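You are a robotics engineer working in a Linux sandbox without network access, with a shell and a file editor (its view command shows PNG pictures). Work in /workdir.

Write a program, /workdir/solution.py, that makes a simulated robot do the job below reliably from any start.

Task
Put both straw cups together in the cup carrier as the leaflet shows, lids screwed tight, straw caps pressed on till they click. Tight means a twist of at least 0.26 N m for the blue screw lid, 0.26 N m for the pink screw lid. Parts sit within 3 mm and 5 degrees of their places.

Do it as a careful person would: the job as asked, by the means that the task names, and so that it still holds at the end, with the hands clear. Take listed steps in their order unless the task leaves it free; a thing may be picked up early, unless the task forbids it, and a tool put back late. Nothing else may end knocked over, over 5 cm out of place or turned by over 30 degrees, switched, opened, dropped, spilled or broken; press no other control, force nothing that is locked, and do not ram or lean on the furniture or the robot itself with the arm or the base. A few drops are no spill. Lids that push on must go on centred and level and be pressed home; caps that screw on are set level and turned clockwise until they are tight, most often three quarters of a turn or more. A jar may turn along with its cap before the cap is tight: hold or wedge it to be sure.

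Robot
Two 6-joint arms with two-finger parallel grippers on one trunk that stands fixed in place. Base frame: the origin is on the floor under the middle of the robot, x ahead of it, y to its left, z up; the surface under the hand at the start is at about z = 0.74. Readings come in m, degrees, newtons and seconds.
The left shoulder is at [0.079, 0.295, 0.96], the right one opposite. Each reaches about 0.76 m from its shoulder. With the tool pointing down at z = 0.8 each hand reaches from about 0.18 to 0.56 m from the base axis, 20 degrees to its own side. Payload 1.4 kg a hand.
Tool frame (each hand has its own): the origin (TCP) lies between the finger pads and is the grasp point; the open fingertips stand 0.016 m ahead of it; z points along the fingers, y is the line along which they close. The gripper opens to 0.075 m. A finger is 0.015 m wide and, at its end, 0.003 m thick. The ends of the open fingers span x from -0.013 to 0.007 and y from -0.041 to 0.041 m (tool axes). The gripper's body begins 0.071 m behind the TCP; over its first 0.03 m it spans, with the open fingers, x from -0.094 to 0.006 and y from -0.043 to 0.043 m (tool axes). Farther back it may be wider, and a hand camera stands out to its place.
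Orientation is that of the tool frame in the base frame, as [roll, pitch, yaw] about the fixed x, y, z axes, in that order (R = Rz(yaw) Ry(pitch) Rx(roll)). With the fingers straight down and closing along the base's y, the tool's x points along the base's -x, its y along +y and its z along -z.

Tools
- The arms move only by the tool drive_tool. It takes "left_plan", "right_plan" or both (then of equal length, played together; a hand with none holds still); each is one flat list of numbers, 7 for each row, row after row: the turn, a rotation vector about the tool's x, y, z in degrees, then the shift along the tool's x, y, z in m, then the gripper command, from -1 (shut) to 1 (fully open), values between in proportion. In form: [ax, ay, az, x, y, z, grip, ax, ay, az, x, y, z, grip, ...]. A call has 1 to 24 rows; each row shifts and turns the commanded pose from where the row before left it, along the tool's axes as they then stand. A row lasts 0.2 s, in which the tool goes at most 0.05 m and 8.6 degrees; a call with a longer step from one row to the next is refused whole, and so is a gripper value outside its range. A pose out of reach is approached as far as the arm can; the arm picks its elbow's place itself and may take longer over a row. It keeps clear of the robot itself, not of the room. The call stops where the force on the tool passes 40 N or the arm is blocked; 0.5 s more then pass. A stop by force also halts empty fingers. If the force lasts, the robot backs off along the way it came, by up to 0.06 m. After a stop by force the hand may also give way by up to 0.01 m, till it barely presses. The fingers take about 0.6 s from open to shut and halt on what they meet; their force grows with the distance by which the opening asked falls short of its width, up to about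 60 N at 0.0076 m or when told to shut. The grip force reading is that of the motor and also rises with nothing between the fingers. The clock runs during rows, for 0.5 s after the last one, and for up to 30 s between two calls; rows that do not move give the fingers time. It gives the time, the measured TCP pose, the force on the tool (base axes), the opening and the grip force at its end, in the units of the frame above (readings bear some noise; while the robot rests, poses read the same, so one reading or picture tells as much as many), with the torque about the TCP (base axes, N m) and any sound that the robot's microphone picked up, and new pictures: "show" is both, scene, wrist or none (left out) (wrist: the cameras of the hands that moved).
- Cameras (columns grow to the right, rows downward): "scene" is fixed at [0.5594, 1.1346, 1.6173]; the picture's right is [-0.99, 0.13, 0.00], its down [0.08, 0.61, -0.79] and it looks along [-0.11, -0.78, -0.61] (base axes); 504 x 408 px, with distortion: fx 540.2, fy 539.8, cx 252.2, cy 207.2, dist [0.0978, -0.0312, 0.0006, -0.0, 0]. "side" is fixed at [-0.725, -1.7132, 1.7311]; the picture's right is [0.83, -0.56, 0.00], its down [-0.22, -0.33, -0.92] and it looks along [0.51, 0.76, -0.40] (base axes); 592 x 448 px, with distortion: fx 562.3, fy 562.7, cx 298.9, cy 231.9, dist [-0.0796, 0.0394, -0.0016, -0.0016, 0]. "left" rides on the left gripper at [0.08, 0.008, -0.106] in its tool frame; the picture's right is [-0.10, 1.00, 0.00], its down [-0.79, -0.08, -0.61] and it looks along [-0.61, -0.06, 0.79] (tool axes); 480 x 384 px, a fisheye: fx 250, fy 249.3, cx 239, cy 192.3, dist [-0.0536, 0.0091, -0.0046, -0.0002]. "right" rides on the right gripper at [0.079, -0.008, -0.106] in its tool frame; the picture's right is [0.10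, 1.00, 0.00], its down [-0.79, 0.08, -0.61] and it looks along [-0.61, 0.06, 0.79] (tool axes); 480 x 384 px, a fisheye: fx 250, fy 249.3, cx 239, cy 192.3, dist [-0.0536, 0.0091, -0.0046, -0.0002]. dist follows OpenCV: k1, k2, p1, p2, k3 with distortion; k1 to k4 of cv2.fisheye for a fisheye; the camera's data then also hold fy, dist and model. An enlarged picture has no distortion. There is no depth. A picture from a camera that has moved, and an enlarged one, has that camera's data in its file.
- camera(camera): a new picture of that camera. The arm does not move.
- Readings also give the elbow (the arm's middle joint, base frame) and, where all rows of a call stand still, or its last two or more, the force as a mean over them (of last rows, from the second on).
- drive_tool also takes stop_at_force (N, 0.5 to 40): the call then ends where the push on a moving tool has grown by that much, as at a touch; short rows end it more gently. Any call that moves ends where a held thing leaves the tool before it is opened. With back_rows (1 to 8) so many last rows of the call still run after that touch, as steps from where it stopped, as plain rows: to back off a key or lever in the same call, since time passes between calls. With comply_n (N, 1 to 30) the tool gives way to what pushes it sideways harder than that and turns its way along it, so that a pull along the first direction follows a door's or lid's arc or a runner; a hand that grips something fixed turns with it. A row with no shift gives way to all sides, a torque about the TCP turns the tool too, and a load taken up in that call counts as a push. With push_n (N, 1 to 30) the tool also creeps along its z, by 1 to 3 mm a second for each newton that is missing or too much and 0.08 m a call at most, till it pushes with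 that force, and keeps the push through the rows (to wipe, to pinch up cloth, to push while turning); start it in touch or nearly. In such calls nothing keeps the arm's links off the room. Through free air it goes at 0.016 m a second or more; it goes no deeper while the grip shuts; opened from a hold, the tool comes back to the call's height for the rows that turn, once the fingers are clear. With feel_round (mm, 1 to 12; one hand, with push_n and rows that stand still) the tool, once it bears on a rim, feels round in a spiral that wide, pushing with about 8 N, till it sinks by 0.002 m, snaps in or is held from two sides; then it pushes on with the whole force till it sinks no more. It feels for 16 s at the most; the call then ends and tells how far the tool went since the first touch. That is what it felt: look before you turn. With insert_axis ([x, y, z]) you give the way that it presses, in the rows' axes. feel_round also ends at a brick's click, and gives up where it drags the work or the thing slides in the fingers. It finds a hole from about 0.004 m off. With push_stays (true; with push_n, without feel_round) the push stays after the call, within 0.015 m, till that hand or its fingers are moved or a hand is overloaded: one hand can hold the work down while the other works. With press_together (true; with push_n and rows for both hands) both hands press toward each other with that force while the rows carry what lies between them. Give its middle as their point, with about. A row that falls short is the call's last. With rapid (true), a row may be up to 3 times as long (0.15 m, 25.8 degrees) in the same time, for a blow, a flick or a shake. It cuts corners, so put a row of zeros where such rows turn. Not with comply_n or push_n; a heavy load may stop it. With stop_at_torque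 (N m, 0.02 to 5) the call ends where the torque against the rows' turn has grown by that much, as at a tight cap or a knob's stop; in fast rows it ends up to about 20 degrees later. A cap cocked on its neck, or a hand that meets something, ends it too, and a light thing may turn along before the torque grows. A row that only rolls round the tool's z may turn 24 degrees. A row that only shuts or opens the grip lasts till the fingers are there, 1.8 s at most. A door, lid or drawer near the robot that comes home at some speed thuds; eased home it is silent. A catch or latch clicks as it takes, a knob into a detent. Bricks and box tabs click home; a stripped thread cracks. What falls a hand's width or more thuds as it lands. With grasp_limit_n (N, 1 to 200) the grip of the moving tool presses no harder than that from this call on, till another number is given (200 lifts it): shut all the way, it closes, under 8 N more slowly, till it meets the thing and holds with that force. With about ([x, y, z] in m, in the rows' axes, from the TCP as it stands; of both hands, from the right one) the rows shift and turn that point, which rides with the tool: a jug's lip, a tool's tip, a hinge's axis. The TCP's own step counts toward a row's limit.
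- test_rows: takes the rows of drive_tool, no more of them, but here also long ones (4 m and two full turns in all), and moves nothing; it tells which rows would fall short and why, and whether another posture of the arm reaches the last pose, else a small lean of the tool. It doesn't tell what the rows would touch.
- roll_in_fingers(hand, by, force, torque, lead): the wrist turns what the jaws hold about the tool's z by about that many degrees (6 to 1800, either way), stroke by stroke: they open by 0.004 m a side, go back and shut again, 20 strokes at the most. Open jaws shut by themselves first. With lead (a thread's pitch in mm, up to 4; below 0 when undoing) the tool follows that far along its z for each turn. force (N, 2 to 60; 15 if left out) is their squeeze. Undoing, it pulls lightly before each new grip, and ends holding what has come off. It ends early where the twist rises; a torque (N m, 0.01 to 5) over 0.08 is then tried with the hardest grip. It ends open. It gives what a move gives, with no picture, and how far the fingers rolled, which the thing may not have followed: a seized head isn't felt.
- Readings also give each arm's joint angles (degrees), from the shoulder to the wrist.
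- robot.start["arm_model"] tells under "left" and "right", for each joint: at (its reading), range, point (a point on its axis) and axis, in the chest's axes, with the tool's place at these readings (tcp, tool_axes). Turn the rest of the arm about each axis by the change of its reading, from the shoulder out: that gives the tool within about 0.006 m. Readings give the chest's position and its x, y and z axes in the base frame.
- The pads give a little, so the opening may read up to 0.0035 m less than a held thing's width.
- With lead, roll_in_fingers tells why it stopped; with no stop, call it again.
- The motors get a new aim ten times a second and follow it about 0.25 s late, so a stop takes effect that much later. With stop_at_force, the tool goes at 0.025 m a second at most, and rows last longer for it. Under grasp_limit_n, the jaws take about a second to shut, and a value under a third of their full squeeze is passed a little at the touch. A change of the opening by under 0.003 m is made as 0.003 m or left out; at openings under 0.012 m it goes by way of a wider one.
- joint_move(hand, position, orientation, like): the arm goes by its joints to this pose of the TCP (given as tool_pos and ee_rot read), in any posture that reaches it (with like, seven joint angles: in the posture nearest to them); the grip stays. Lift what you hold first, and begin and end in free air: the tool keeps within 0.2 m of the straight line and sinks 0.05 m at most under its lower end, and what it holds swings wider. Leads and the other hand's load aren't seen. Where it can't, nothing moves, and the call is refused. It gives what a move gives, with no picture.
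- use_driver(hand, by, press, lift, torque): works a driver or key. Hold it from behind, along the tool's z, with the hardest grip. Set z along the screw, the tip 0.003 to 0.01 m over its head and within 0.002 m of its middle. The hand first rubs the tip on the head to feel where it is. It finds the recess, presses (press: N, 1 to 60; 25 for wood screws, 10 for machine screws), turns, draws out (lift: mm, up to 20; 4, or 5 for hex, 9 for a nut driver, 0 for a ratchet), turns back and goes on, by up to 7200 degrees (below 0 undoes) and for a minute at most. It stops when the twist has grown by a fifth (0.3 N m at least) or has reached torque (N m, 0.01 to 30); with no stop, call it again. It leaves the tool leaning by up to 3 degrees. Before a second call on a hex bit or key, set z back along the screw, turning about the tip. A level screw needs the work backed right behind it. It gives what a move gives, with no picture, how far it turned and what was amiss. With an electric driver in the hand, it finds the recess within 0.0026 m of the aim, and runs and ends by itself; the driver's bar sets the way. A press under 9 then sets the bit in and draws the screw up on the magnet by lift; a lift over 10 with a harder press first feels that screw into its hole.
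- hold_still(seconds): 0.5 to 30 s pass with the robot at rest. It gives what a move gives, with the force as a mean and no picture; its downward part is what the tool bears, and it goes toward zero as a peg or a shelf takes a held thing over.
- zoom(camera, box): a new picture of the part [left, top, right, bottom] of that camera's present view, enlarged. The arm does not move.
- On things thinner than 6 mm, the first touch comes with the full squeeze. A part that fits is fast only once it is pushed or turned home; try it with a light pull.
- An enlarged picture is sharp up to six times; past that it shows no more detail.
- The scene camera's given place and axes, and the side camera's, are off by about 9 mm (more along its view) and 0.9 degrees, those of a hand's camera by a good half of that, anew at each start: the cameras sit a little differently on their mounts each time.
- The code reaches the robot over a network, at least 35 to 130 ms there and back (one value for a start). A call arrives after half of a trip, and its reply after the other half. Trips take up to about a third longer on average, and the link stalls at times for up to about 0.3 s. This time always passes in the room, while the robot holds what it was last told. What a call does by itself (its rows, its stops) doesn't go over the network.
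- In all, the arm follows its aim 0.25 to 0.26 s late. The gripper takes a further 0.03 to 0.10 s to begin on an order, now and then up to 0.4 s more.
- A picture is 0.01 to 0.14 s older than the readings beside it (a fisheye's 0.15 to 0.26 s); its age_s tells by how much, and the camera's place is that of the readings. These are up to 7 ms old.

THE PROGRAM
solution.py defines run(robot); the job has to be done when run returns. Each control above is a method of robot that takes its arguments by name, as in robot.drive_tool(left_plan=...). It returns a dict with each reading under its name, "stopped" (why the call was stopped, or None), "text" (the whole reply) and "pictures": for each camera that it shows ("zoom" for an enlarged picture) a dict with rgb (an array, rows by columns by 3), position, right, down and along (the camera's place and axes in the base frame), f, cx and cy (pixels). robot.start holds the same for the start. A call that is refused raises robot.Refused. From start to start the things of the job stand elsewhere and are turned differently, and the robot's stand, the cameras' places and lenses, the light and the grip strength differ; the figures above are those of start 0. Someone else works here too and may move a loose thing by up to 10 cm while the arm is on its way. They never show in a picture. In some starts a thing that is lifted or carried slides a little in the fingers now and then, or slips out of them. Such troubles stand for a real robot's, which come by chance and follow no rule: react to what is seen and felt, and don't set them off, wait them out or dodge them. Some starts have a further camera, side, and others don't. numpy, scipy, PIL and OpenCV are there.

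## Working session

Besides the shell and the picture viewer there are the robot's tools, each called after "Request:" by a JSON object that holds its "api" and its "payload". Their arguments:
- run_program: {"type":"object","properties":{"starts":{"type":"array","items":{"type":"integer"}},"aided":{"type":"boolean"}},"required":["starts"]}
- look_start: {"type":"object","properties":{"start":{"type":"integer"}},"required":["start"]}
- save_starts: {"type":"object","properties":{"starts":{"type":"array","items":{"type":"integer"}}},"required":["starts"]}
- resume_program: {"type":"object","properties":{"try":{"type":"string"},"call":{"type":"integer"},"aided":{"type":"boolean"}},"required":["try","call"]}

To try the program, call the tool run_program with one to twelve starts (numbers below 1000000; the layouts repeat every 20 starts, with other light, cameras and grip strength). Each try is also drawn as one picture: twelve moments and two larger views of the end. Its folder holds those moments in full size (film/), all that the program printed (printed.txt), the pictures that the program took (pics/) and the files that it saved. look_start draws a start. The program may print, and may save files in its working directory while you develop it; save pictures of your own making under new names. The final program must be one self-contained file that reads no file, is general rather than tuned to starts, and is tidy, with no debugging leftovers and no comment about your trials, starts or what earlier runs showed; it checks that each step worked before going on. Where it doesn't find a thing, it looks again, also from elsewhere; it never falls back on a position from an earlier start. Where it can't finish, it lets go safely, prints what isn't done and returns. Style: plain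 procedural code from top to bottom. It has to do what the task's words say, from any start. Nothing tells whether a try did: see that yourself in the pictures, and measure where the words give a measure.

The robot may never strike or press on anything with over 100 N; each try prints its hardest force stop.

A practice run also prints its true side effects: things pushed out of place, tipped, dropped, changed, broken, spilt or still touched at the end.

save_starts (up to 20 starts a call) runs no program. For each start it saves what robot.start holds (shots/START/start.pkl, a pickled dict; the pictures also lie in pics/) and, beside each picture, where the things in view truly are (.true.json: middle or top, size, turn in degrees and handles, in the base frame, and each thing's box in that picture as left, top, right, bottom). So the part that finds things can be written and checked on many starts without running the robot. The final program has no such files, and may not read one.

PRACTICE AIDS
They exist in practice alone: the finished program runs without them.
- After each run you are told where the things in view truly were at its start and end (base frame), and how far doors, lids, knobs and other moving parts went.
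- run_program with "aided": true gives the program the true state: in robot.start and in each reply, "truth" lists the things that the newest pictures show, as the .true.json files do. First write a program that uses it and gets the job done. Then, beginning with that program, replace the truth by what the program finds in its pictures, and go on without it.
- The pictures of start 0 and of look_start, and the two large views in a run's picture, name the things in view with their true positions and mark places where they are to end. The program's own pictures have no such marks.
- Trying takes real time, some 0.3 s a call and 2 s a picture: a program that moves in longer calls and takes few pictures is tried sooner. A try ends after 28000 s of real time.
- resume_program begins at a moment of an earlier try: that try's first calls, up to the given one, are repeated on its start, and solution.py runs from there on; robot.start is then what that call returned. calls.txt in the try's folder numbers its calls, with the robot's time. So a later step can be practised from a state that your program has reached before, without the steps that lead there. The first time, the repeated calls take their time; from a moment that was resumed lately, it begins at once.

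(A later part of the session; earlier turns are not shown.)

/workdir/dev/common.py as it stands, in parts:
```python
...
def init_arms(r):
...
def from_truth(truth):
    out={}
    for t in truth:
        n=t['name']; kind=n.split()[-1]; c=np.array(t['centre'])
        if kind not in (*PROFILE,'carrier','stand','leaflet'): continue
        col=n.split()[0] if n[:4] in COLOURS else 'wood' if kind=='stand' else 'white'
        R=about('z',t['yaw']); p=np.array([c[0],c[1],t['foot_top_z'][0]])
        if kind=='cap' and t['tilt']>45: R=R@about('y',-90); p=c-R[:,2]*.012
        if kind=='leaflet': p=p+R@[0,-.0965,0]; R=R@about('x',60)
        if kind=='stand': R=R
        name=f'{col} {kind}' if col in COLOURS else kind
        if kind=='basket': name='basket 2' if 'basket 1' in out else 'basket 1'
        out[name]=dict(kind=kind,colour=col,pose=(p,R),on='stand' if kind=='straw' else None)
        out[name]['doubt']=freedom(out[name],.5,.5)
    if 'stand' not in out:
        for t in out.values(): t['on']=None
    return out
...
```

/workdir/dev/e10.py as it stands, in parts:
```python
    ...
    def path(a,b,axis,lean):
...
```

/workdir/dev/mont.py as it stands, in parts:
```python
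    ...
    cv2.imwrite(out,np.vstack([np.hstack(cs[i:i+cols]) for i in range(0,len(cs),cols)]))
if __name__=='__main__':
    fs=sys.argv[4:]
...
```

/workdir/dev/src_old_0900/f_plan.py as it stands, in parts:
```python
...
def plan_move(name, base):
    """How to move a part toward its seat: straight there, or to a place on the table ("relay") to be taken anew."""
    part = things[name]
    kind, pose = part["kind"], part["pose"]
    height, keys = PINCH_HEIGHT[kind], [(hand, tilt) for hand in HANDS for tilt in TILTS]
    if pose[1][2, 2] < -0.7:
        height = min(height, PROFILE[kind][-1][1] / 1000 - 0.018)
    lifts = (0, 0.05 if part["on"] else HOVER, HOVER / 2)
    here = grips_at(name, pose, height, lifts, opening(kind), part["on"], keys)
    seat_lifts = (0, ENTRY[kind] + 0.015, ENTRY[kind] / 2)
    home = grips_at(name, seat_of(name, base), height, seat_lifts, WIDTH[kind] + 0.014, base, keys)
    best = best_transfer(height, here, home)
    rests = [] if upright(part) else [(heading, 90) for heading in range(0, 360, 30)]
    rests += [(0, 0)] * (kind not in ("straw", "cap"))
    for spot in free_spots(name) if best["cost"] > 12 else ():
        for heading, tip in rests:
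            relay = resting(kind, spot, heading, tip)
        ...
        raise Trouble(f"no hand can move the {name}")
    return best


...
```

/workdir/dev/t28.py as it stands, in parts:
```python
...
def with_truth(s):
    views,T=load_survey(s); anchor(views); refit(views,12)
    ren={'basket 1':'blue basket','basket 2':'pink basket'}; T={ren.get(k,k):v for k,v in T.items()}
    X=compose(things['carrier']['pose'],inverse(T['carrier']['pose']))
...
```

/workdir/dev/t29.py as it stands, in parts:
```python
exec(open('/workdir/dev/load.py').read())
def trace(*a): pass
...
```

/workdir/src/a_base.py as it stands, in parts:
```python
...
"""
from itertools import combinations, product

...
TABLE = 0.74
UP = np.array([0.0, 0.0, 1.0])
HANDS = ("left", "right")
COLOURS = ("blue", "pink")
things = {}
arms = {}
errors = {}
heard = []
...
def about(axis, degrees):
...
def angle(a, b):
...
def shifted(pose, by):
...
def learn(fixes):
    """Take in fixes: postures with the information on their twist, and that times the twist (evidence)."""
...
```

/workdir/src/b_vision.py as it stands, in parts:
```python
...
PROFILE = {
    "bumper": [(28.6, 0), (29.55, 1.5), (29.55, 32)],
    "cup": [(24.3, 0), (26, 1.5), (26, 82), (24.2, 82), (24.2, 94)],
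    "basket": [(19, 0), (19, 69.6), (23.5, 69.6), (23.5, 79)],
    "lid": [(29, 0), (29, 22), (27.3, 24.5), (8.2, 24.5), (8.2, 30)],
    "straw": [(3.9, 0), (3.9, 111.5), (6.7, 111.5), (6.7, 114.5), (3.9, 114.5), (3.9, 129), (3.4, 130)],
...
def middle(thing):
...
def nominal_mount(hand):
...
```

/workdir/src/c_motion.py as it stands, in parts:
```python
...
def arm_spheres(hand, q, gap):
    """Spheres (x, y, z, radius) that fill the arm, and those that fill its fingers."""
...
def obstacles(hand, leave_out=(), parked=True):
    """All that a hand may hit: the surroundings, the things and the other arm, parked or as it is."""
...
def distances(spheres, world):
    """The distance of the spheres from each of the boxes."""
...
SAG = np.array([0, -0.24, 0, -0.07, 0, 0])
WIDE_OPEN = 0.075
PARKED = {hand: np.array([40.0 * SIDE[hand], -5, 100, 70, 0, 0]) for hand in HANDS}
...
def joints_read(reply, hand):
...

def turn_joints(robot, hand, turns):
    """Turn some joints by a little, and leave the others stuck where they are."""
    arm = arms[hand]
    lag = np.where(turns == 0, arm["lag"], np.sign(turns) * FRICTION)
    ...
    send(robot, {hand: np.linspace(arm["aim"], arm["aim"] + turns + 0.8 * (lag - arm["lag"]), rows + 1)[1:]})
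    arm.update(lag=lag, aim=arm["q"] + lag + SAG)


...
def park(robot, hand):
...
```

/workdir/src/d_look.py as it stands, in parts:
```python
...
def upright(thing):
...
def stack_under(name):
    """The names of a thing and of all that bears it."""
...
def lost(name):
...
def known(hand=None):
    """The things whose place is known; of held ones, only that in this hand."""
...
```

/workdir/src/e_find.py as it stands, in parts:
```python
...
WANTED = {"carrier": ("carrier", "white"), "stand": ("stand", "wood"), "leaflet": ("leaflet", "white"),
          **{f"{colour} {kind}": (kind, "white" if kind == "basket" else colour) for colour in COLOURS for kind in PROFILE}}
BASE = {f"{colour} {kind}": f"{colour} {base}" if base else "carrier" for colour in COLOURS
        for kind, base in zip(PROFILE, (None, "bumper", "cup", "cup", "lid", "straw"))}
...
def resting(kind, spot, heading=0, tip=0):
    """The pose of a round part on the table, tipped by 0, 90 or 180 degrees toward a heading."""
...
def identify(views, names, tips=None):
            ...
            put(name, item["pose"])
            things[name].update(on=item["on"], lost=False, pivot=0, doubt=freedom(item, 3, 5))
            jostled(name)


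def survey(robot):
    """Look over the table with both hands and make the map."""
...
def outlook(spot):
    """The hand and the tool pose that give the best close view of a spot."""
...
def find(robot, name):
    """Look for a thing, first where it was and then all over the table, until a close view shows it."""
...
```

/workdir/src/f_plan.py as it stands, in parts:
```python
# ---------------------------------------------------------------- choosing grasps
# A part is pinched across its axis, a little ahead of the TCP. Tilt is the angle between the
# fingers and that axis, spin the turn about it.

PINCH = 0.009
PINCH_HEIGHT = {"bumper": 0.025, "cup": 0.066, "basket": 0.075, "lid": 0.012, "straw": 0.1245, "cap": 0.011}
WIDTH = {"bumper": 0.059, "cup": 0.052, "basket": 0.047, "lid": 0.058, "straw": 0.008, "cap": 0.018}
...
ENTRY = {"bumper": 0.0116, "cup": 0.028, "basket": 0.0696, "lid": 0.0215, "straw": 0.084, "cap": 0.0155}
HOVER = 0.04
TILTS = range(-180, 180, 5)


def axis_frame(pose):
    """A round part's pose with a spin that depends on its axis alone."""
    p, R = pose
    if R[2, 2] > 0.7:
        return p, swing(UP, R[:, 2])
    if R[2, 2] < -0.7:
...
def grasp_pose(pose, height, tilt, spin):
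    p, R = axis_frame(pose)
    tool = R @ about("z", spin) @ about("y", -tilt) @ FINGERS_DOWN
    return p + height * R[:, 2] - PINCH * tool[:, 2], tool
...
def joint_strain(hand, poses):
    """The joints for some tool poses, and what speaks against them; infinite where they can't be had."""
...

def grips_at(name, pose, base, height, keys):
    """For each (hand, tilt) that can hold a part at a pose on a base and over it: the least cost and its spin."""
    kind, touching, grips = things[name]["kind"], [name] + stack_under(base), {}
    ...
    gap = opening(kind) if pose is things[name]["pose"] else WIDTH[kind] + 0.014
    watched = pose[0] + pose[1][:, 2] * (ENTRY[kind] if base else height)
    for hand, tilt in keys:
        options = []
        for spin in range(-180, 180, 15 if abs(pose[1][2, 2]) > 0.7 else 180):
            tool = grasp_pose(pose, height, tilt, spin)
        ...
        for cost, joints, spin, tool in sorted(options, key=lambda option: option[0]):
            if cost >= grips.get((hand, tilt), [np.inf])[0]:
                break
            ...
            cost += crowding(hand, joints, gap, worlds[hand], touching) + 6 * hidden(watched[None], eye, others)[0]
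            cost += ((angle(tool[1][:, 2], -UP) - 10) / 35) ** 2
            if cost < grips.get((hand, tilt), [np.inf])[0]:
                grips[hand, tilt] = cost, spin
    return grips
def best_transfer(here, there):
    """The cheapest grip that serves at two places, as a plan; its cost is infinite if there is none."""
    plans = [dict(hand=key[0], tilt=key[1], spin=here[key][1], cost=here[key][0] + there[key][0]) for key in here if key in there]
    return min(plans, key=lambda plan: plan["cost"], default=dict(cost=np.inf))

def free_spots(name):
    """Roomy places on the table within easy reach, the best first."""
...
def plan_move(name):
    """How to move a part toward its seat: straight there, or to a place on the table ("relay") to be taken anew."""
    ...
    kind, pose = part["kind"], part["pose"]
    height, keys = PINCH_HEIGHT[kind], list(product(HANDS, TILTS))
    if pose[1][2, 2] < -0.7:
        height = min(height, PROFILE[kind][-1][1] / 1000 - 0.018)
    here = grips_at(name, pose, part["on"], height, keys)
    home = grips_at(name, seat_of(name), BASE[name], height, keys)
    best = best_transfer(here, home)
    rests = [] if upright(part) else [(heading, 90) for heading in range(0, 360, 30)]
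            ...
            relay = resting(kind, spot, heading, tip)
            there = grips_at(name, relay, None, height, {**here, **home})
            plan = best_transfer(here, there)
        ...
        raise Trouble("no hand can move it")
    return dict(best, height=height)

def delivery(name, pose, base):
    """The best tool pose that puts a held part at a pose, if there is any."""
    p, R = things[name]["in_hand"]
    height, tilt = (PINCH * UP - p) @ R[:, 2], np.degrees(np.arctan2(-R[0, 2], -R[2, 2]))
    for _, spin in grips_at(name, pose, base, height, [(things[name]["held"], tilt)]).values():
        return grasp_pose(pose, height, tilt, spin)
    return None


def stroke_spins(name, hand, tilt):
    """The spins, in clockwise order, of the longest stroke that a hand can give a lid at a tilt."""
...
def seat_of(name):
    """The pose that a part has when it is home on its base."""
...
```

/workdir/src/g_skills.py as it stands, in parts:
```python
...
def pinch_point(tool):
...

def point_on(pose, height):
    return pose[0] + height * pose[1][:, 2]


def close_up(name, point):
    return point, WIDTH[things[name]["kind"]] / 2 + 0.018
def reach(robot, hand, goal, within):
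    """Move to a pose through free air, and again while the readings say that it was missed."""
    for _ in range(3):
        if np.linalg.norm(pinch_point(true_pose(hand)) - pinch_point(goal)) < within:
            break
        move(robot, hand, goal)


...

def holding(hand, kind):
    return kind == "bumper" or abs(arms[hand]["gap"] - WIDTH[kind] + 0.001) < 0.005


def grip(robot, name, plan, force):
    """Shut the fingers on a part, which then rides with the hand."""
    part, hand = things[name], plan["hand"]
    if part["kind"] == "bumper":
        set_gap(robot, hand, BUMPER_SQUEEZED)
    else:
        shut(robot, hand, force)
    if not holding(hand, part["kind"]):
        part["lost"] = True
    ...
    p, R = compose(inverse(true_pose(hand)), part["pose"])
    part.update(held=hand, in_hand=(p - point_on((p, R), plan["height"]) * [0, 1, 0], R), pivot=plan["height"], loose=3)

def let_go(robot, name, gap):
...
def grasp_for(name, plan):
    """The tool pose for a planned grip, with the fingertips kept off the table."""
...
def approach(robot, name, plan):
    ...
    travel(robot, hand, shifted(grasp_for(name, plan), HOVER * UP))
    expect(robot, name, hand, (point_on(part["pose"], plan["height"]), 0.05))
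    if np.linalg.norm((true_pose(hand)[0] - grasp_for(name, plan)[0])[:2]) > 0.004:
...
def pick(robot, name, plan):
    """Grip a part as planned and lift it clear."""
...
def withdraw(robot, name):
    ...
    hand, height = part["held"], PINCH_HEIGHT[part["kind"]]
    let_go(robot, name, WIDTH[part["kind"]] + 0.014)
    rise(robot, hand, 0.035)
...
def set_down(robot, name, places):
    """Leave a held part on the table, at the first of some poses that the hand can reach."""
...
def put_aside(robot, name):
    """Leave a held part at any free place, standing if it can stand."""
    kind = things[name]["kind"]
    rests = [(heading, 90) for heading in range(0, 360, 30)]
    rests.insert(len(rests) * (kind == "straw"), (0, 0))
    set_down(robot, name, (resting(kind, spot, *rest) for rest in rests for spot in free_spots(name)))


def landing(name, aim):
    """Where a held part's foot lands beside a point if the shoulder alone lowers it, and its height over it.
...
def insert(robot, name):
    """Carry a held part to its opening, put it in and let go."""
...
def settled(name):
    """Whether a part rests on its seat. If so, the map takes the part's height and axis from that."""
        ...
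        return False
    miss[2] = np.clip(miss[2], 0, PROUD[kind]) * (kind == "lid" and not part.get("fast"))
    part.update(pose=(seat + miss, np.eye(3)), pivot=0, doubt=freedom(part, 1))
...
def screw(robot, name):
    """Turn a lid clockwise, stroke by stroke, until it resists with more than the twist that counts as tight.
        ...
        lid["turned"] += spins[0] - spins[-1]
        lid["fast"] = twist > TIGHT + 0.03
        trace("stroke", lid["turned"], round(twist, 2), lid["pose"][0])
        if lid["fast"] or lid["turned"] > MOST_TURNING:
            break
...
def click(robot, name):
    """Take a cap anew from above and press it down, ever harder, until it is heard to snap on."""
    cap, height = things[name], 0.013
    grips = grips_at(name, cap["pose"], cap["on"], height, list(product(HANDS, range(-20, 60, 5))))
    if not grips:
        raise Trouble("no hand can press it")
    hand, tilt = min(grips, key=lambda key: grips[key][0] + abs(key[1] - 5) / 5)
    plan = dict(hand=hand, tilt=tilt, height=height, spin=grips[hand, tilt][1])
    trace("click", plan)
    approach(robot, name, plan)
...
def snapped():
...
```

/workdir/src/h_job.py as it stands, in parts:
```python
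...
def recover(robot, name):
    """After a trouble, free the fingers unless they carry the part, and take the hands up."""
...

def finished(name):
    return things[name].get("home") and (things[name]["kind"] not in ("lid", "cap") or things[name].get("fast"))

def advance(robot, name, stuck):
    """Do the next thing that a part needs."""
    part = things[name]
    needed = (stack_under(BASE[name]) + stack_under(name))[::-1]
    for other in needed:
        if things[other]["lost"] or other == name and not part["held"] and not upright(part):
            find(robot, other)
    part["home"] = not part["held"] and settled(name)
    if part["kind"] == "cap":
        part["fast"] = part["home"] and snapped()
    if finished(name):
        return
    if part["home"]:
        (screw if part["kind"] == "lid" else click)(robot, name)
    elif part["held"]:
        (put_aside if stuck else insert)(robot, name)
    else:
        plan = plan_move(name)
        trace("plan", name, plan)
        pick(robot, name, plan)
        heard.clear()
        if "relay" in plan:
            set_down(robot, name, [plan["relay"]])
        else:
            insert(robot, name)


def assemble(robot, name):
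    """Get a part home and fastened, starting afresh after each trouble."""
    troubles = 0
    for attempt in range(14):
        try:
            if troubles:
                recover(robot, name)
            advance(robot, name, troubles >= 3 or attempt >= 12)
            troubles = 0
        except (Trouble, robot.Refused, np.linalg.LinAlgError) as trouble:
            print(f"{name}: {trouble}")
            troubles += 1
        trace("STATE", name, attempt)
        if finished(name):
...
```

```bash
cd /workdir; python3 - <<'E'
def sub(path, old, new):
    s=open(path).read(); assert s.count(old)==1,(path,old,s.count(old)); open(path,'w').write(s.replace(old,new))
sub('src/c_motion.py','''    arm.update(lag=lag, aim=arm["q"] + lag + SAG)
''','''    arm["lag"] = lag
''')
P='src/g_skills.py'
sub(P,'''    turn_joints(robot, hand, turns)
''','''    turn_joints(robot, hand, turns)
    arms[hand]["aim"] = arms[hand]["q"] + arms[hand]["lag"] + SAG
''')
sub(P,'''    for _ in range(3):
        offset, effects, _ = landing(name, mouth)
        if offset[2] > -0.0045:
            turn_joints(robot, hand, np.eye(6)[1] * (-0.006 - offset[2]) / effects[1, 2])
''','''    for most in (0.016, 0.004):
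        offset, effects, _ = landing(name, mouth)
        if offset[2] > -0.0045:
            turn_joints(robot, hand, np.eye(6)[1] * -min(0.006 + offset[2], most) / effects[1, 2])
''')
sub(P,'''    kind = things[name]["kind"]
    rests = [(heading, 90) for heading in range(0, 360, 30)]
    rests.insert(len(rests) * (kind == "straw"), (0, 0))
    set_down(robot, name, (resting(kind, spot, *rest) for rest in rests for spot in free_spots(name)))
''','''    kind, spots = things[name]["kind"], free_spots(name)
    rests = [(heading, 90) for heading in range(0, 360, 30)]
    rests.insert(len(rests) * (kind == "straw"), (0, 0))
    set_down(robot, name, (resting(kind, spot, *rest) for rest in rests for spot in spots))
''')
sub('src/e_find.py','lost=False, pivot=0,','lost=False, sought=False, pivot=0,')
s=open('src/h_job.py').read()
a=s.index('def finished'); b=s.index('def run')
s=s[:a]+'''def advance(robot, name, stuck):
    """Do the next thing that a part needs. Returns whether it needs nothing more."""
    part = things[name]
    for other in (stack_under(BASE[name]) + stack_under(name))[::-1]:
        if things[other]["lost"] or other == name and not part["held"] and not upright(part):
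            find(robot, other)
    if part["held"]:
        (put_aside if stuck else insert)(robot, name)
        return False
    for other, thing in things.items():
        if thing["lost"] and not thing.get("sought") and other != "leaflet":
            thing["sought"] = True
            find(robot, other)
    part["home"] = settled(name)
    if not part["home"]:
        plan = plan_move(name)
        trace("plan", name, plan)
        pick(robot, name, plan)
        heard.clear()
        if "relay" in plan:
            set_down(robot, name, [plan["relay"]])
        else:
            insert(robot, name)
    elif part["kind"] == "lid" and not part.get("tight"):
        screw(robot, name)
    elif part["kind"] == "cap" and not snapped():
        click(robot, name)
    else:
        return True
    return False


def assemble(robot, name):
    """Get a part home and fastened, starting afresh after each trouble. Returns whether that worked."""
    troubles = 0
    for _ in range(14):
        try:
            if troubles:
                recover(robot, name)
            done, troubles = advance(robot, name, troubles >= 3), 0
            trace("STATE", name, done)
            if done:
                return True
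        except (Trouble, robot.Refused, np.linalg.LinAlgError) as trouble:
            print(f"{name}: {trouble}")
            troubles += 1
    with suppress(Trouble, robot.Refused):
        recover(robot, name)
        if things[name]["held"]:
            put_aside(robot, name)
    with suppress(Trouble, robot.Refused):
        if things[name]["held"]:
            things[name]["lost"] = True
            let_go(robot, name, WIDE_OPEN)
    return False


def run(robot):
    for hand in HANDS:
        q = joints_read(robot.start, hand)
        arms[hand] = dict(q=q, aim=q + SAG, lag=np.zeros(6), travel=np.zeros(6), gap=WIDE_OPEN, grip=1.0,
                          mount=nominal_mount(hand))
    undone = [f"{colour} {kind}" for kind in PROFILE for colour in COLOURS]
    try:
        survey(robot)
        trace("STATE", "surveyed")
        for name in list(undone):
            if (BASE[name] == "carrier" or things[BASE[name]].get("home")) and assemble(robot, name):
                undone.remove(name)
        for hand in HANDS:
            park(robot, hand)
    except (Trouble, robot.Refused) as trouble:
        print(trouble)
    print("Not done: " + ", ".join(undone) if undone else "Both cups are together.")
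'''
open('src/h_job.py','w').write(s)
sub(P,'not part.get("fast")','not part.get("tight")')
sub(P,'lid["fast"] = twist','lid["tight"] = twist')
sub(P,'if lid["fast"] or','if lid["tight"] or')
sub('src/a_base.py','from itertools','from contextlib import suppress\nfrom itertools')
E
cat > dev/load.py <<'E'
import sys,glob,pickle,json,time
sys.path.insert(0,'/workdir/dev')
for _f in sorted(glob.glob('/workdir/src/*.py')): exec(compile(open(_f).read(),_f,'exec'))
from mont import mont
exec(open('/workdir/dev/common.py').read())
V='-v' in sys.argv
def trace(*a):
    if V: print(*a)
def truth_of(start):
    seen={}
    for f in glob.glob(f'/workdir/shots/{start%20}/pics/*.true.json'):
        for t in json.load(open(f))['things']: seen[(t['name'],tuple(t['centre']))]=t
    return from_truth([seen[k] for k in sorted(seen)])
def set_state(s):
    things.clear(); things.update(s['things']); arms.update(s['arms']); errors.clear(); learn(s['fixes'])
E
python3 - <<'E'
s=open('/workdir/dev/common.py').read()
s=s.replace("name='basket 2' if 'basket 1' in out else 'basket 1'","name='pink basket' if 'blue basket' in out else 'blue basket'").replace("on='stand' if kind=='straw' else None)","on='stand' if kind=='straw' else None,held=None,lost=False)")
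open('/workdir/dev/common.py','w').write(s)
E
cat > dev/t27.py <<'E'
exec(open('/workdir/dev/load.py').read())
class Fake:
    pass
def load_survey(s):
    d=pickle.load(open(glob.glob(f'/workdir/runs/01[567]_start{s}/survey.pkl')[0],'rb'))
    errors.clear(); things.clear(); arms.update(d['arms'])
    global move_freely,take_view,view_of
    it=iter(d['views']); move_freely=lambda *a,**k:None; take_view=view_of=lambda *a:next(it)
    r=Fake(); r.start=d['start']; survey(r)
    return d['views'],from_truth(sorted(d['truth'],key=lambda t:-t['centre'][1]))
def report(T):
    if things['blue basket']['pose'][0][1]<things['pink basket']['pose'][0][1]: things['blue basket'],things['pink basket']=things['pink basket'],things['blue basket']
    ks=[k for k in known() if k in T and k!='leaflet']; A=np.array([middle(things[k])[:2] for k in ks]); B=np.array([middle(T[k])[:2] for k in ks])
    w=np.ones(len(A))
    for _ in range(4):
        a,b=np.average(A,0,w),np.average(B,0,w); H=((A-a)*w[:,None]).T@(B-b); th=np.arctan2(H[0,1]-H[1,0],H[0,0]+H[1,1]); R=about('z',np.degrees(th))[:2,:2]
        e=np.linalg.norm((A-a)@R.T+b-B,axis=1)*1000; w=1/(1+(e/3)**2)
    out=f"off {1000*(b-a)} {np.degrees(th):.1f} med {np.median(e):.1f} "+' '.join(f'{k}:{x:.0f}' for k,x in zip(ks,e) if x>2.5)
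    out+=' caps '+' '.join(f"{angle(things[k]['pose'][1][:,2],T[k]['pose'][1][:,2]):.0f}" for k in ks if 'cap' in k)
    return out+(f" MISSING {[k for k in WANTED if lost(k)]}" if len(known())<len(WANTED) else '')
if __name__=='__main__':
  for s in [int(a) for a in sys.argv[1:] if a.isdigit()]:
    t0=time.process_time(); views,T=load_survey(s)
    print(s,f'{time.process_time()-t0:.1f}s',report(T),flush=True)
E
cat > dev/t19.py <<'E'
exec(open('/workdir/dev/load.py').read())
for s in [int(a) for a in sys.argv[1:] if a.isdigit()]:
    r=pickle.load(open(f'/workdir/shots/{s}/start.pkl','rb')); init_arms(r)
    d=pickle.load(open(glob.glob(f'/workdir/runs/01[567]_start{s+20}/survey.pkl')[0],'rb')); things.update(from_truth(sorted(d['truth'],key=lambda t:-t['centre'][1])))
    for k,v in truth_of(s).items(): things.setdefault(k,v)
    for h in HANDS: arms[h]['q']=PARKED[h]
    out=[];t0=time.time()
    if len([k for k in things if k!='leaflet'])<14: print(s,'incomplete',len(things)); continue
    for kind in PROFILE:
        for i,c in enumerate(COLOURS):
            name=f'{c} {kind}'; txt=''
            if kind=='cap' and not outlook(middle(things[name]))[0]: txt+='NOLOOK'
            for hop in range(3):
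                try: p=plan_move(name)
                except Trouble as e: txt+='NONE'; break
                txt+=f"{p['hand'][0]}{p['tilt']}/{p['cost']:.0f}"
                if 'relay' not in p: break
                txt+='>'; things[name]['pose']=p['relay']
            things[name].update(pose=seat_of(name),on=BASE[name])
            if kind=='lid':
                st={k:stroke_spins(name,*k) for k in product(HANDS,range(0,50,10))}; k=max(st,key=lambda key:min(len(st[key]),20)-abs(key[1]-10)/10)
                txt+=f"[{k[0][0]}{k[1]}:{len(st[k])*10-10}]"
            if kind=='cap':
                g=grips_at(name,things[name]['pose'],BASE[name],.013,list(product(HANDS,range(-20,60,5))))
                k=min(g,key=lambda k:g[k][0]+abs(k[1]-5)/5); txt+=f"[{k[0][0]}{k[1]}/{g[k][0]:.0f}]"
            out.append(txt)
    print(s,' '.join(out),f'{time.time()-t0:.0f}s',flush=True)
E
export OMP_NUM_THREADS=1 OPENBLAS_NUM_THREADS=1; (python3 dev/t27.py $(seq 20 39) > /tmp/a.txt 2>&1 &) ; python3 dev/t19.py $(seq 0 19) 2>&1 | tail -30; sleep 20; cat /tmp/a.txt
```

```text
0 l20/0 r20/0 l25/0 l10/0 l30/1 r15/0 l25/4[r10:220] r10/3[l10:210] l40/1 r40/2 l-100/10>l55/3[r10/0] l-50/5[r5/0] 16s
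1 l10/0 r25/0 l10/0 r20/0 l10/0 r25/0 l30/4[l10:220] r20/4[l10:210] l40/2 r40/2 l-50/4[l5/0] r-50/5[l15/1] 15s
2 r-10/0 r10/0 r30/1 r10/0 r10/0 r40/1 l20/3[r10:220] r15/3[r10:210] r35/1 r35/1 l110/10>l65/3[r5/0] r-75/12[r10/1] 16s
3 l15/0 l20/0 l45/2 r55/7 l25/0 r55/4 l20/4[l30:140] l35/4[l10:210] l45/2 l50/3 l105/10>l65/3[l25/0] r95/6[l20/0] 15s
4 l25/0 r10/0 l10/0 r10/0 r10/0 r20/0 l10/3[l10:210] r-10/3[r10:220] r15/0 r10/0 l65/3[r5/0] r75/7[r5/0] 16s
5 r10/0 r15/0 r-5/0 r10/0 l30/1 r10/0 l30/4[r10:220] r5/3[r10:210] r20/0 r25/0 NONE[r10/0] r-45/8[r5/1] 17s
6 l10/0 r-10/0 r40/2 r15/0 r10/0 r10/0 l15/3[l10:210] r25/4[r10:210] r25/0 r20/0 l-50/4[r5/0] r-50/4[r5/0] 16s
7 l-25/1 r10/0 l10/0 r15/0 l10/0 r10/0 l10/3[l10:210] r-5/3[r10:220] l25/0 r30/1 l-55/11[l10/0] r115/14>r75/6[r5/0] 17s
8 l-10/0 r10/0 l10/0 r30/1 l10/0 r25/0 l10/3[l10:220] r10/3[l10:220] l35/1 r40/1 l55/3[r5/0] r60/4[l10/0] 16s
9 r-10/1 r10/0 l15/0 r25/0 l30/1 r10/0 l20/3[r10:220] r35/4[r10:220] r45/2 r40/1 r-50/11[r5/0] r60/3[r10/0] 15s
10 l10/0 l10/0 l40/2 l20/0 l20/0 r25/1 l10/3[l10:220] r40/5[l10:220] l40/1 r35/1 l80/5[l10/0] r55/3[l15/0] 14s
11 l45/2 r40/3 l45/2 r25/0 l10/0 r30/1 l20/3[l10:220] r25/4[l30:130] r55/4 r50/3 l115/10>l65/3[l10/0] r-55/6[l30/0] 16s
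12 r10/0 r10/0 l35/1 r10/0 l20/0 r35/1 r15/3[l10:210] r-10/3[r10:220] r15/0 r15/0 l-50/5[r5/0] NONE[r5/0] 18s
13 l15/0 r10/0 l45/3 r10/0 r10/0 r25/0 l20/3[l10:200] r20/3[r10:220] l50/3 r45/2 l-95/14>l55/3[r10/0] r55/4[r15/0] 18s
14 r10/0 r10/0 l20/0 r30/1 l25/0 r10/0 r10/3[r10:220] r10/3[r10:220] r30/1 r25/1 NONE[r15/0] r90/10[r10/0] 18s
15 l10/0 l15/0 l10/0 r25/1 l45/2 l55/6 l10/3[l10:210] r40/5[l10:210] l35/1 r40/1 l120/10>l70/3[l10/0] r75/4[l5/0] 16s
16 l10/0 r10/0 l25/0 r20/0 l20/0 r15/0 l15/3[l10:210] r10/3[r10:220] r35/1 r30/1 r85/5[l20/0] r-50/4[r10/0] 15s
17 l30/1 r10/0 l10/0 r10/0 l10/0 r10/0 l10/3[l10:210] r40/5[r10:210] r35/1 r35/1 l100/9>l65/3[l5/1] l-50/4[r10/0] 16s
18 l10/0 r10/0 r20/0 r10/0 l20/0 r10/0 l25/4[l10:210] r10/3[r10:220] r35/1 r25/1 l-50/5[l15/0] r-50/4[r10/1] 15s
19 l-10/1 r15/0 l15/0 r10/0 l35/1 r35/1 l20/4[l10:210] r10/3[r10:220] r35/1 r30/1 l70/4[l20/0] r-50/4[r10/0] 16s
Traceback (most recent call last):
  File "/workdir/dev/t27.py", line 23, in <module>
    t0=time.process_time(); views,T=load_survey(s)
                                    ~~~~~~~~~~~^^^
  File "/workdir/dev/t27.py", line 9, in load_survey
    r=Fake(); r.start=d['start']; survey(r)
                                  ~~~~~~^^^
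  File "/workdir/src/e_find.py", line 194, in survey
    views += [take_view(robot, hand) for hand in HANDS]
              ~~~~~~~~~^^^^^^^^^^^^^
  File "/workdir/dev/t27.py", line 8, in <lambda>
    it=iter(d['views']); move_freely=lambda *a,**k:None; take_view=view_of=lambda *a:next(it)
                                                                                     ~~~~^^^^
StopIteration
```

```bash
cd /workdir; export OMP_NUM_THREADS=1 OPENBLAS_NUM_THREADS=1; (python3 dev/t27.py $(seq 22 39) > /tmp/a.txt 2>&1 &) ; cat > dev/t30.py <<'E'
exec(open('/workdir/dev/load.py').read())
for s,name in ((5,'blue cap'),(12,'pink cap'),(14,'blue cap')):
    r=pickle.load(open(f'/workdir/shots/{s}/start.pkl','rb')); init_arms(r)
    d=pickle.load(open(glob.glob(f'/workdir/runs/01[567]_start{s+20}/survey.pkl')[0],'rb')); things.update(from_truth(sorted(d['truth'],key=lambda t:-t['centre'][1])))
    for k,v in truth_of(s).items(): things.setdefault(k,v)
    for h in HANDS: arms[h]['q']=PARKED[h]
    for kind in list(PROFILE)[:-1]:
        for c in COLOURS: n=f'{c} {kind}'; things[n].update(pose=seat_of(n),on=BASE[n])
    p=things[name]['pose']; print(s,name,middle(things[name]),p[1][:,2],'carrier',things['carrier']['pose'][0],'stand',things['stand']['pose'][0],'leaflet',things['leaflet']['pose'][0] if 'leaflet' in things else None)
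    keys=list(product(HANDS,TILTS))
    here=grips_at(name,p,None,.011,keys); print(' here',{k:round(v[0]) for k,v in here.items()})
    for h,t in keys:
        for spin in (-180,0):
            tool=grasp_pose(p,.011,t,spin)
            if tool[1][2,2]<.4:
                c,j=joint_strain(h,[shifted(tool,l*UP) for l in (0,.04,.02)])
                if c<np.inf:
                    w=obstacles(h,[name]); b,f=arm_spheres(h,j[0],.046); db,df=distances(b,w),distances(f,w)
                    print('   ',h,t,spin,round(c,1),w['names'][db.argmin()],round(1000*db.min()),w['names'][df.argmin()],round(1000*df.min()),round(1000*((b[:,2]-b[:,3]).min()-TABLE)))
E
python3 dev/t30.py
```

```text
5 blue cap [ 0.59 -0.06  0.75] [-0.93 -0.36  0.  ] carrier [ 0.45 -0.14  0.74] stand [ 0.56 -0.21  0.74] leaflet [ 0.65 -0.02  0.74]
 here {}
    left -25 -180 4.6 blue lid -32 stand 21 -40
    left -20 -180 2.8 blue basket -36 carrier 20 -53
    left -15 -180 2.3 blue lid -36 carrier 16 -66
    left -10 -180 2.2 blue cup -33 carrier 12 -78
    left -5 -180 2.4 blue cup -33 carrier 9 -90
    left 0 -180 2.7 blue cup -33 carrier 8 -101
    left 5 -180 6.2 blue cup -33 carrier 8 -112
    right -65 -180 2.8 blue cup -23 leaflet 37 63
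    right -60 -180 0.0 blue cup -23 stand 36 51
    right -55 -180 0.0 blue cup -23 stand 33 38
    right -50 -180 0.0 blue cup -23 stand 30 26
    right -45 -180 0.0 blue bumper -23 stand 27 13
    right -40 -180 0.0 blue bumper -23 stand 25 0
    right -35 -180 0.0 blue bumper -23 stand 23 -14
    right -30 -180 0.0 blue lid -21 stand 22 -27
    right -25 -180 0.0 blue lid -32 stand 21 -40
    right -20 -180 0.0 blue basket -36 carrier 20 -53
    right -15 -180 0.0 blue lid -36 carrier 16 -66
    right -10 -180 0.0 blue cup -33 carrier 12 -78
    right -5 -180 2.0 blue cup -33 carrier 9 -90
12 pink cap [ 0.64 -0.27  0.75] [-0.02  1.    0.  ] carrier [ 0.34 -0.16  0.74] stand [ 0.5  -0.13  0.74] leaflet [ 0.68 -0.12  0.74]
 here {}
14 blue cap [ 0.62 -0.04  0.75] [0.92 0.39 0.  ] carrier [ 0.45 -0.11  0.74] stand [ 0.58 -0.14  0.74] leaflet [ 0.67 -0.1   0.74]
 here {}
    left -180 0 4.5 blue cup -21 stand -14 -101
    left 160 0 5.8 blue straw -32 stand -14 -53
    left 165 0 3.6 blue straw -22 stand -14 -66
    left 170 0 2.9 blue lid -36 stand -14 -78
    left 175 0 3.1 blue lid -27 stand -14 -90
    right -180 0 2.7 pink lid -14 stand -14 -101
    right 125 0 0.2 blue cup 8 stand 0 38
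    right 130 0 0.0 blue bumper 5 stand -3 26
    right 135 0 0.0 carrier -4 stand -5 13
    right 140 0 0.0 carrier -17 stand -9 0
    right 145 0 0.0 carrier -23 stand -11 -14
    right 150 0 0.0 carrier -19 stand -11 -27
    right 155 0 0.0 carrier -8 stand -12 -40
    right 160 0 0.0 carrier -11 stand -14 -53
    right 165 0 0.0 stand -13 stand -14 -66
    right 170 0 0.0 stand -13 stand -14 -78
    right 175 0 0.0 blue lid -12 stand -14 -90
```

```bash
cd /workdir; cat /tmp/a.txt; python3 - <<'E'
def sub(path, old, new):
    s=open(path).read(); assert s.count(old)==1,(path,old,s.count(old)); open(path,'w').write(s.replace(old,new))
P='src/f_plan.py'
sub(P,'''# A part is pinched across its axis, a little ahead of the TCP. Tilt is the angle between the
# fingers and that axis, spin the turn about it.
''','''# A part is pinched across its axis at some height, a little ahead of the TCP. Tilt is the angle
# between the fingers and that axis, spin the turn about it. A lying cap that can't be reached so
# is pinched by its ends instead, and laid down elsewhere.
''')
sub(P,'''TILTS = range(-180, 180, 5)
''','''TILTS = range(-180, 180, 5)
BY_ENDS = -1
CAP_LENGTH = PROFILE["cap"][-1][1] / 1000


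def point_on(pose, height):
    return pose[0] + height * pose[1][:, 2]
''')
sub(P,'''    p, R = axis_frame(pose)
    tool = R @''','''    if height == BY_ENDS:
        pose, height = (point_on(pose, CAP_LENGTH / 2), about("z", 90) @ pose[1]), 0
    p, R = axis_frame(pose)
    tool = R @''')
sub(P,'''def grips_at(name, pose, base, height, keys):
    """For each (hand, tilt) that''','''def grips_at(name, pose, base, keys):
    """For each (hand, height, tilt) that''')
sub(P,'''    watched = pose[0] + pose[1][:, 2] * (ENTRY[kind] if base else height)
    for hand, tilt in keys:
        options = []
''','''    watched = point_on(pose, ENTRY[kind] if base else PINCH_HEIGHT[kind])
    for key in keys:
        (hand, height, tilt), options = key, []
''')
s=open(P).read()
s=s.replace('grips.get((hand, tilt), [np.inf])','grips.get(key, [np.inf])').replace('grips[hand, tilt] = cost, spin','grips[key] = cost, spin')
s=s.replace('''/ 35) ** 2
''','''/ 35) ** 2 + 2 * (height == BY_ENDS)
''')
s=s.replace('''    plans = [dict(hand=key[0], tilt=key[1], spin=here[key][1], cost=here[key][0] + there[key][0]) for key in here if key in there]
''','''    plans = [dict(hand=key[0], height=key[1], tilt=key[2], spin=here[key][1], cost=here[key][0] + there[key][0])
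             for key in here if key in there]
''')
s=s.replace('''    height, keys = PINCH_HEIGHT[kind], list(product(HANDS, TILTS))
''','''    height = PINCH_HEIGHT[kind]
''').replace('''    here = grips_at(name, pose, part["on"], height, keys)
    home = grips_at(name, seat_of(name), BASE[name], height, keys)
''','''    heights = [height] + [BY_ENDS] * (kind == "cap" and abs(pose[1][2, 2]) < 0.7)
    here = grips_at(name, pose, part["on"], product(HANDS, heights, TILTS))
    home = grips_at(name, seat_of(name), BASE[name], product(HANDS, [height], TILTS))
''').replace('''grips_at(name, relay, None, height, {**here, **home})''','''grips_at(name, relay, None, {**here, **home})''').replace('return dict(best, height=height)','return best')
s=s.replace('''    p, R = things[name]["in_hand"]
    height, tilt = (PINCH * UP - p) @ R[:, 2], np.degrees(np.arctan2(-R[0, 2], -R[2, 2]))
    for _, spin in grips_at(name, pose, base, height, [(things[name]["held"], tilt)]).values():
        return grasp_pose(pose, height, tilt, spin)
    return None
''','''    hand, (p, R) = things[name]["held"], things[name]["in_hand"]
    keys = [(hand, (PINCH * UP - p) @ R[:, 2], np.degrees(np.arctan2(-R[0, 2], -R[2, 2])))]
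    if abs(R[1, 2]) > 0.7:
        keys = product([hand], [BY_ENDS], TILTS if abs(pose[1][2, 2]) < 0.7 else ())
    for (_, height, tilt), (_, spin) in sorted(grips_at(name, pose, base, keys).items(), key=lambda entry: entry[1]):
        tool = grasp_pose(pose, height, tilt, spin)
        if tool[1] @ R[:, 2] @ pose[1][:, 2] > 0:
            return tool
    return None
''')
open(P,'w').write(s)
P='src/g_skills.py'
sub(P,'''def point_on(pose, height):
    return pose[0] + height * pose[1][:, 2]


''','')
sub(P,'''def holding(hand, kind):
    return kind == "bumper" or abs(arms[hand]["gap"] - WIDTH[kind] + 0.001) < 0.005
''','''def holding(hand, part):
    return part["kind"] == "bumper" or abs(arms[hand]["gap"] - part["width"] + 0.001) < 0.005
''')
sub(P,'''    part, hand = things[name], plan["hand"]
    if part["kind"] == "bumper":
''','''    part, hand = things[name], plan["hand"]
    part["width"], height = (CAP_LENGTH, CAP_LENGTH / 2) if plan["height"] == BY_ENDS else (WIDTH[part["kind"]], plan["height"])
    if part["kind"] == "bumper":
''')
sub(P,'if not holding(hand, part["kind"]):','if not holding(hand, part):')
sub(P,'''point_on((p, R), plan["height"]) * [0, 1, 0], R), pivot=plan["height"], loose=3)''','''point_on((p, R), height) * [0, 1, 0], R), pivot=height, loose=3)''')
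sub(P,'''(point_on(part["pose"], plan["height"]), 0.05))''','''(pinch_point(grasp_for(name, plan)), 0.05))''')
sub(P,'''let_go(robot, name, WIDTH[part["kind"]] + 0.014)''','''let_go(robot, name, part["width"] + 0.014)''')
sub(P,'''    grips = grips_at(name, cap["pose"], cap["on"], height, list(product(HANDS, range(-20, 60, 5))))
''','''    grips = grips_at(name, cap["pose"], cap["on"], product(HANDS, [0.013], range(-20, 60, 5)))
''')
sub(P,'''    cap, height = things[name], 0.013
''','''    cap = things[name]
''')
sub(P,'''    hand, tilt = min(grips, key=lambda key: grips[key][0] + abs(key[1] - 5) / 5)
    plan = dict(hand=hand, tilt=tilt, height=height, spin=grips[hand, tilt][1])
''','''    hand, height, tilt = min(grips, key=lambda key: grips[key][0] + abs(key[2] - 5) / 5)
    plan = dict(hand=hand, height=height, tilt=tilt, spin=grips[hand, height, tilt][1])
''')
s=open(P).read().replace('holding(hand, kind)','holding(hand, part)'); open(P,'w').write(s)
s=open('dev/t19.py').read().replace("grips_at(name,things[name]['pose'],BASE[name],.013,list(product(HANDS,range(-20,60,5))))","grips_at(name,things[name]['pose'],BASE[name],product(HANDS,[.013],range(-20,60,5)))").replace("abs(k[1]-5)/5); txt+=f\"[{k[0][0]}{k[1]}/","abs(k[2]-5)/5); txt+=f\"[{k[0][0]}{k[2]}/").replace("{p['tilt']}/","{'E'*(p['height']<0)}{p['tilt']}/")
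open('dev/t19.py','w').write(s)
E
cat > dev/t30.py <<'E'
exec(open('/workdir/dev/load.py').read())
rng=np.random.default_rng(int(sys.argv[1])); S=[]
for s in range(20):
    r=pickle.load(open(f'/workdir/shots/{s}/start.pkl','rb')); init_arms(r)
    d=pickle.load(open(glob.glob(f'/workdir/runs/01[567]_start{s+20}/survey.pkl')[0],'rb')); things.update(from_truth(sorted(d['truth'],key=lambda t:-t['centre'][1])))
    for k,v in truth_of(s).items(): things.setdefault(k,v)
    for h in HANDS: arms[h]['q']=PARKED[h]
    for kind in list(PROFILE)[:-1]:
        for c in COLOURS: n=f'{c} {kind}'; things[n].update(pose=seat_of(n),on=BASE[n])
    out=[]
    for name in ('blue cap','pink cap'):
        m=middle(things[name]); things[name]['pose']=resting('cap',m,rng.uniform(0,360),90); txt=''
        for hop in range(3):
            try: p=plan_move(name)
            except Trouble as e: txt+=f'NONE {m} {things[name]["pose"][1][:,2]}'; break
            txt+=f"{p['hand'][0]}{'E'*(p['height']<0)}{p['tilt']}/{p['cost']:.0f}"
            if 'relay' not in p: break
            txt+='>'; things[name]['pose']=p['relay']
        things[name].update(pose=seat_of(name),on=BASE[name]); out.append(txt)
    print(s,*out,end=' | ',flush=True)
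E
export OMP_NUM_THREADS=1 OPENBLAS_NUM_THREADS=1; python3 dev/t19.py 5 12 14 2 7; python3 dev/t30.py 1 > /tmp/b.txt & python3 dev/t30.py 2; wait; echo; cat /tmp/b.txt
```

```text
22 21.3s off [ 4.82 -4.2 ] -1.1 med 0.8 blue cap:3 caps 180 4
23 20.6s off [-6.84  1.08] 0.5 med 0.7  caps 179 2
Traceback (most recent call last):
  File "/workdir/dev/t19.py", line 14, in <module>
    try: p=plan_move(name)
           ~~~~~~~~~^^^^^^
  File "/workdir/src/f_plan.py", line 119, in plan_move
    heights = [height] + [BY_ENDS] * (kind == "cap" and abs(pose[1][2, 2]) < 0.7)
                         ~~~~~~~~~~^~~~~~~~~~~~~~~~~~~~~~~~~~~~~~~~~~~~~~~~~~~~~~
TypeError: can't multiply sequence by non-int of type 'numpy.bool'
Traceback (most recent call last):
  File "/workdir/dev/t30.py", line 14, in <module>
    try: p=plan_move(name)
           ~~~~~~~~~^^^^^^
  File "/workdir/src/f_plan.py", line 119, in plan_move
    heights = [height] + [BY_ENDS] * (kind == "cap" and abs(pose[1][2, 2]) < 0.7)
                         ~~~~~~~~~~^~~~~~~~~~~~~~~~~~~~~~~~~~~~~~~~~~~~~~~~~~~~~~
TypeError: can't multiply sequence by non-int of type 'numpy.bool'
Traceback (most recent call last):
  File "/workdir/dev/t30.py", line 14, in <module>
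    try: p=plan_move(name)
           ~~~~~~~~~^^^^^^
  File "/workdir/src/f_plan.py", line 119, in plan_move
    heights = [height] + [BY_ENDS] * (kind == "cap" and abs(pose[1][2, 2]) < 0.7)
                         ~~~~~~~~~~^~~~~~~~~~~~~~~~~~~~~~~~~~~~~~~~~~~~~~~~~~~~~~
TypeError: can't multiply sequence by non-int of type 'numpy.bool'
```

```bash
cd /workdir; python3 - <<'E'
s=open('src/f_plan.py').read()
s=s.replace('''[height] + [BY_ENDS] * (kind == "cap" and abs(pose[1][2, 2]) < 0.7)''','''[height, BY_ENDS] if kind == "cap" and abs(pose[1][2, 2]) < 0.7 else [height]''')
open('src/f_plan.py','w').write(s)
E
export OMP_NUM_THREADS=1 OPENBLAS_NUM_THREADS=1; python3 dev/t19.py 5 12 14 2 7;  python3 dev/t30.py 2; echo; cat /tmp/a.txt
```

```text
5 r10/0 r15/0 r-5/0 r10/0 l30/1 r10/0 l30/4[r10:220] r5/3[r10:210] r20/0 r25/0 lE135/24>l55/3[r10/0] r-45/8[r5/1] 22s
12 r10/0 r10/0 l35/1 r10/0 l20/0 r35/1 r15/3[l10:210] r-10/3[r10:220] r15/0 r15/0 l-50/5[r5/0] rE-60/14>r55/3[r5/0] 20s
14 r10/0 r10/0 l20/0 r30/1 l25/0 r10/0 r10/3[r10:220] r10/3[r10:220] r30/1 r25/1 NONE[r15/0] r90/10[r10/0] 19s
2 r-10/0 r10/0 r30/1 r10/0 r10/0 r40/1 l20/3[r10:220] r15/3[r10:210] r35/1 r35/1 l110/10>l65/3[r5/0] r-75/12[r10/1] 18s
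7 l-25/1 r10/0 l10/0 r15/0 l10/0 r10/0 l10/3[l10:210] r-5/3[r10:220] l25/0 r30/1 l-55/11[l10/0] r115/14>r75/6[r5/0] 18s
0 l55/4 l-50/5 | 1 l75/5 r75/4 | 2 l-50/5 r55/4 | 3 l105/10>l65/3 r95/6 | 4 l-50/5 r-50/4 | 5 lE135/23>l55/3 NONE [ 0.72 -0.34  0.75] [0.59 0.81 0.  ] | 6 l-50/4 r-50/5 | 7 l-60/11 r-50/4 | 8 l80/4 r55/4 | 9 r55/3 r70/5 | 10 l55/4 r-50/5 | 11 l115/10>l65/3 r55/3 | 12 l-50/4 r120/12>l70/4 | 13 l-50/4 r60/4 | 14 lE-45/22>l55/3 r80/5 | 15 l125/11>l70/3 r85/5 | 16 l70/4 r70/6 | 17 l-50/5 l-50/4 | 18 l-50/4 r55/5 | 19 l85/5 r-50/4 | 
22 21.3s off [ 4.82 -4.2 ] -1.1 med 0.8 blue cap:3 caps 180 4
23 20.6s off [-6.84  1.08] 0.5 med 0.7  caps 179 2
24 21.5s off [-1.74 -0.43] -0.4 med 0.7  caps 1 0
25 21.2s off [5.52 7.09] 2.1 med 0.7  caps 2 7
26 22.4s off [-6.9  -8.33] -2.1 med 1.2 blue bumper:3 caps 3 2
27 21.9s off [-3.04  1.37] 0.8 med 0.8  caps 0 0
28 22.2s off [-0.7  -2.52] -0.5 med 0.6  caps 1 10
29 21.5s off [-3.75 -0.36] 0.2 med 0.9 pink cap:4 caps 3 177
30 20.3s off [4.55 0.63] -0.1 med 0.5  caps 1 1
31 21.3s off [-8.03  8.28] 1.0 med 0.7  caps 2 1
```

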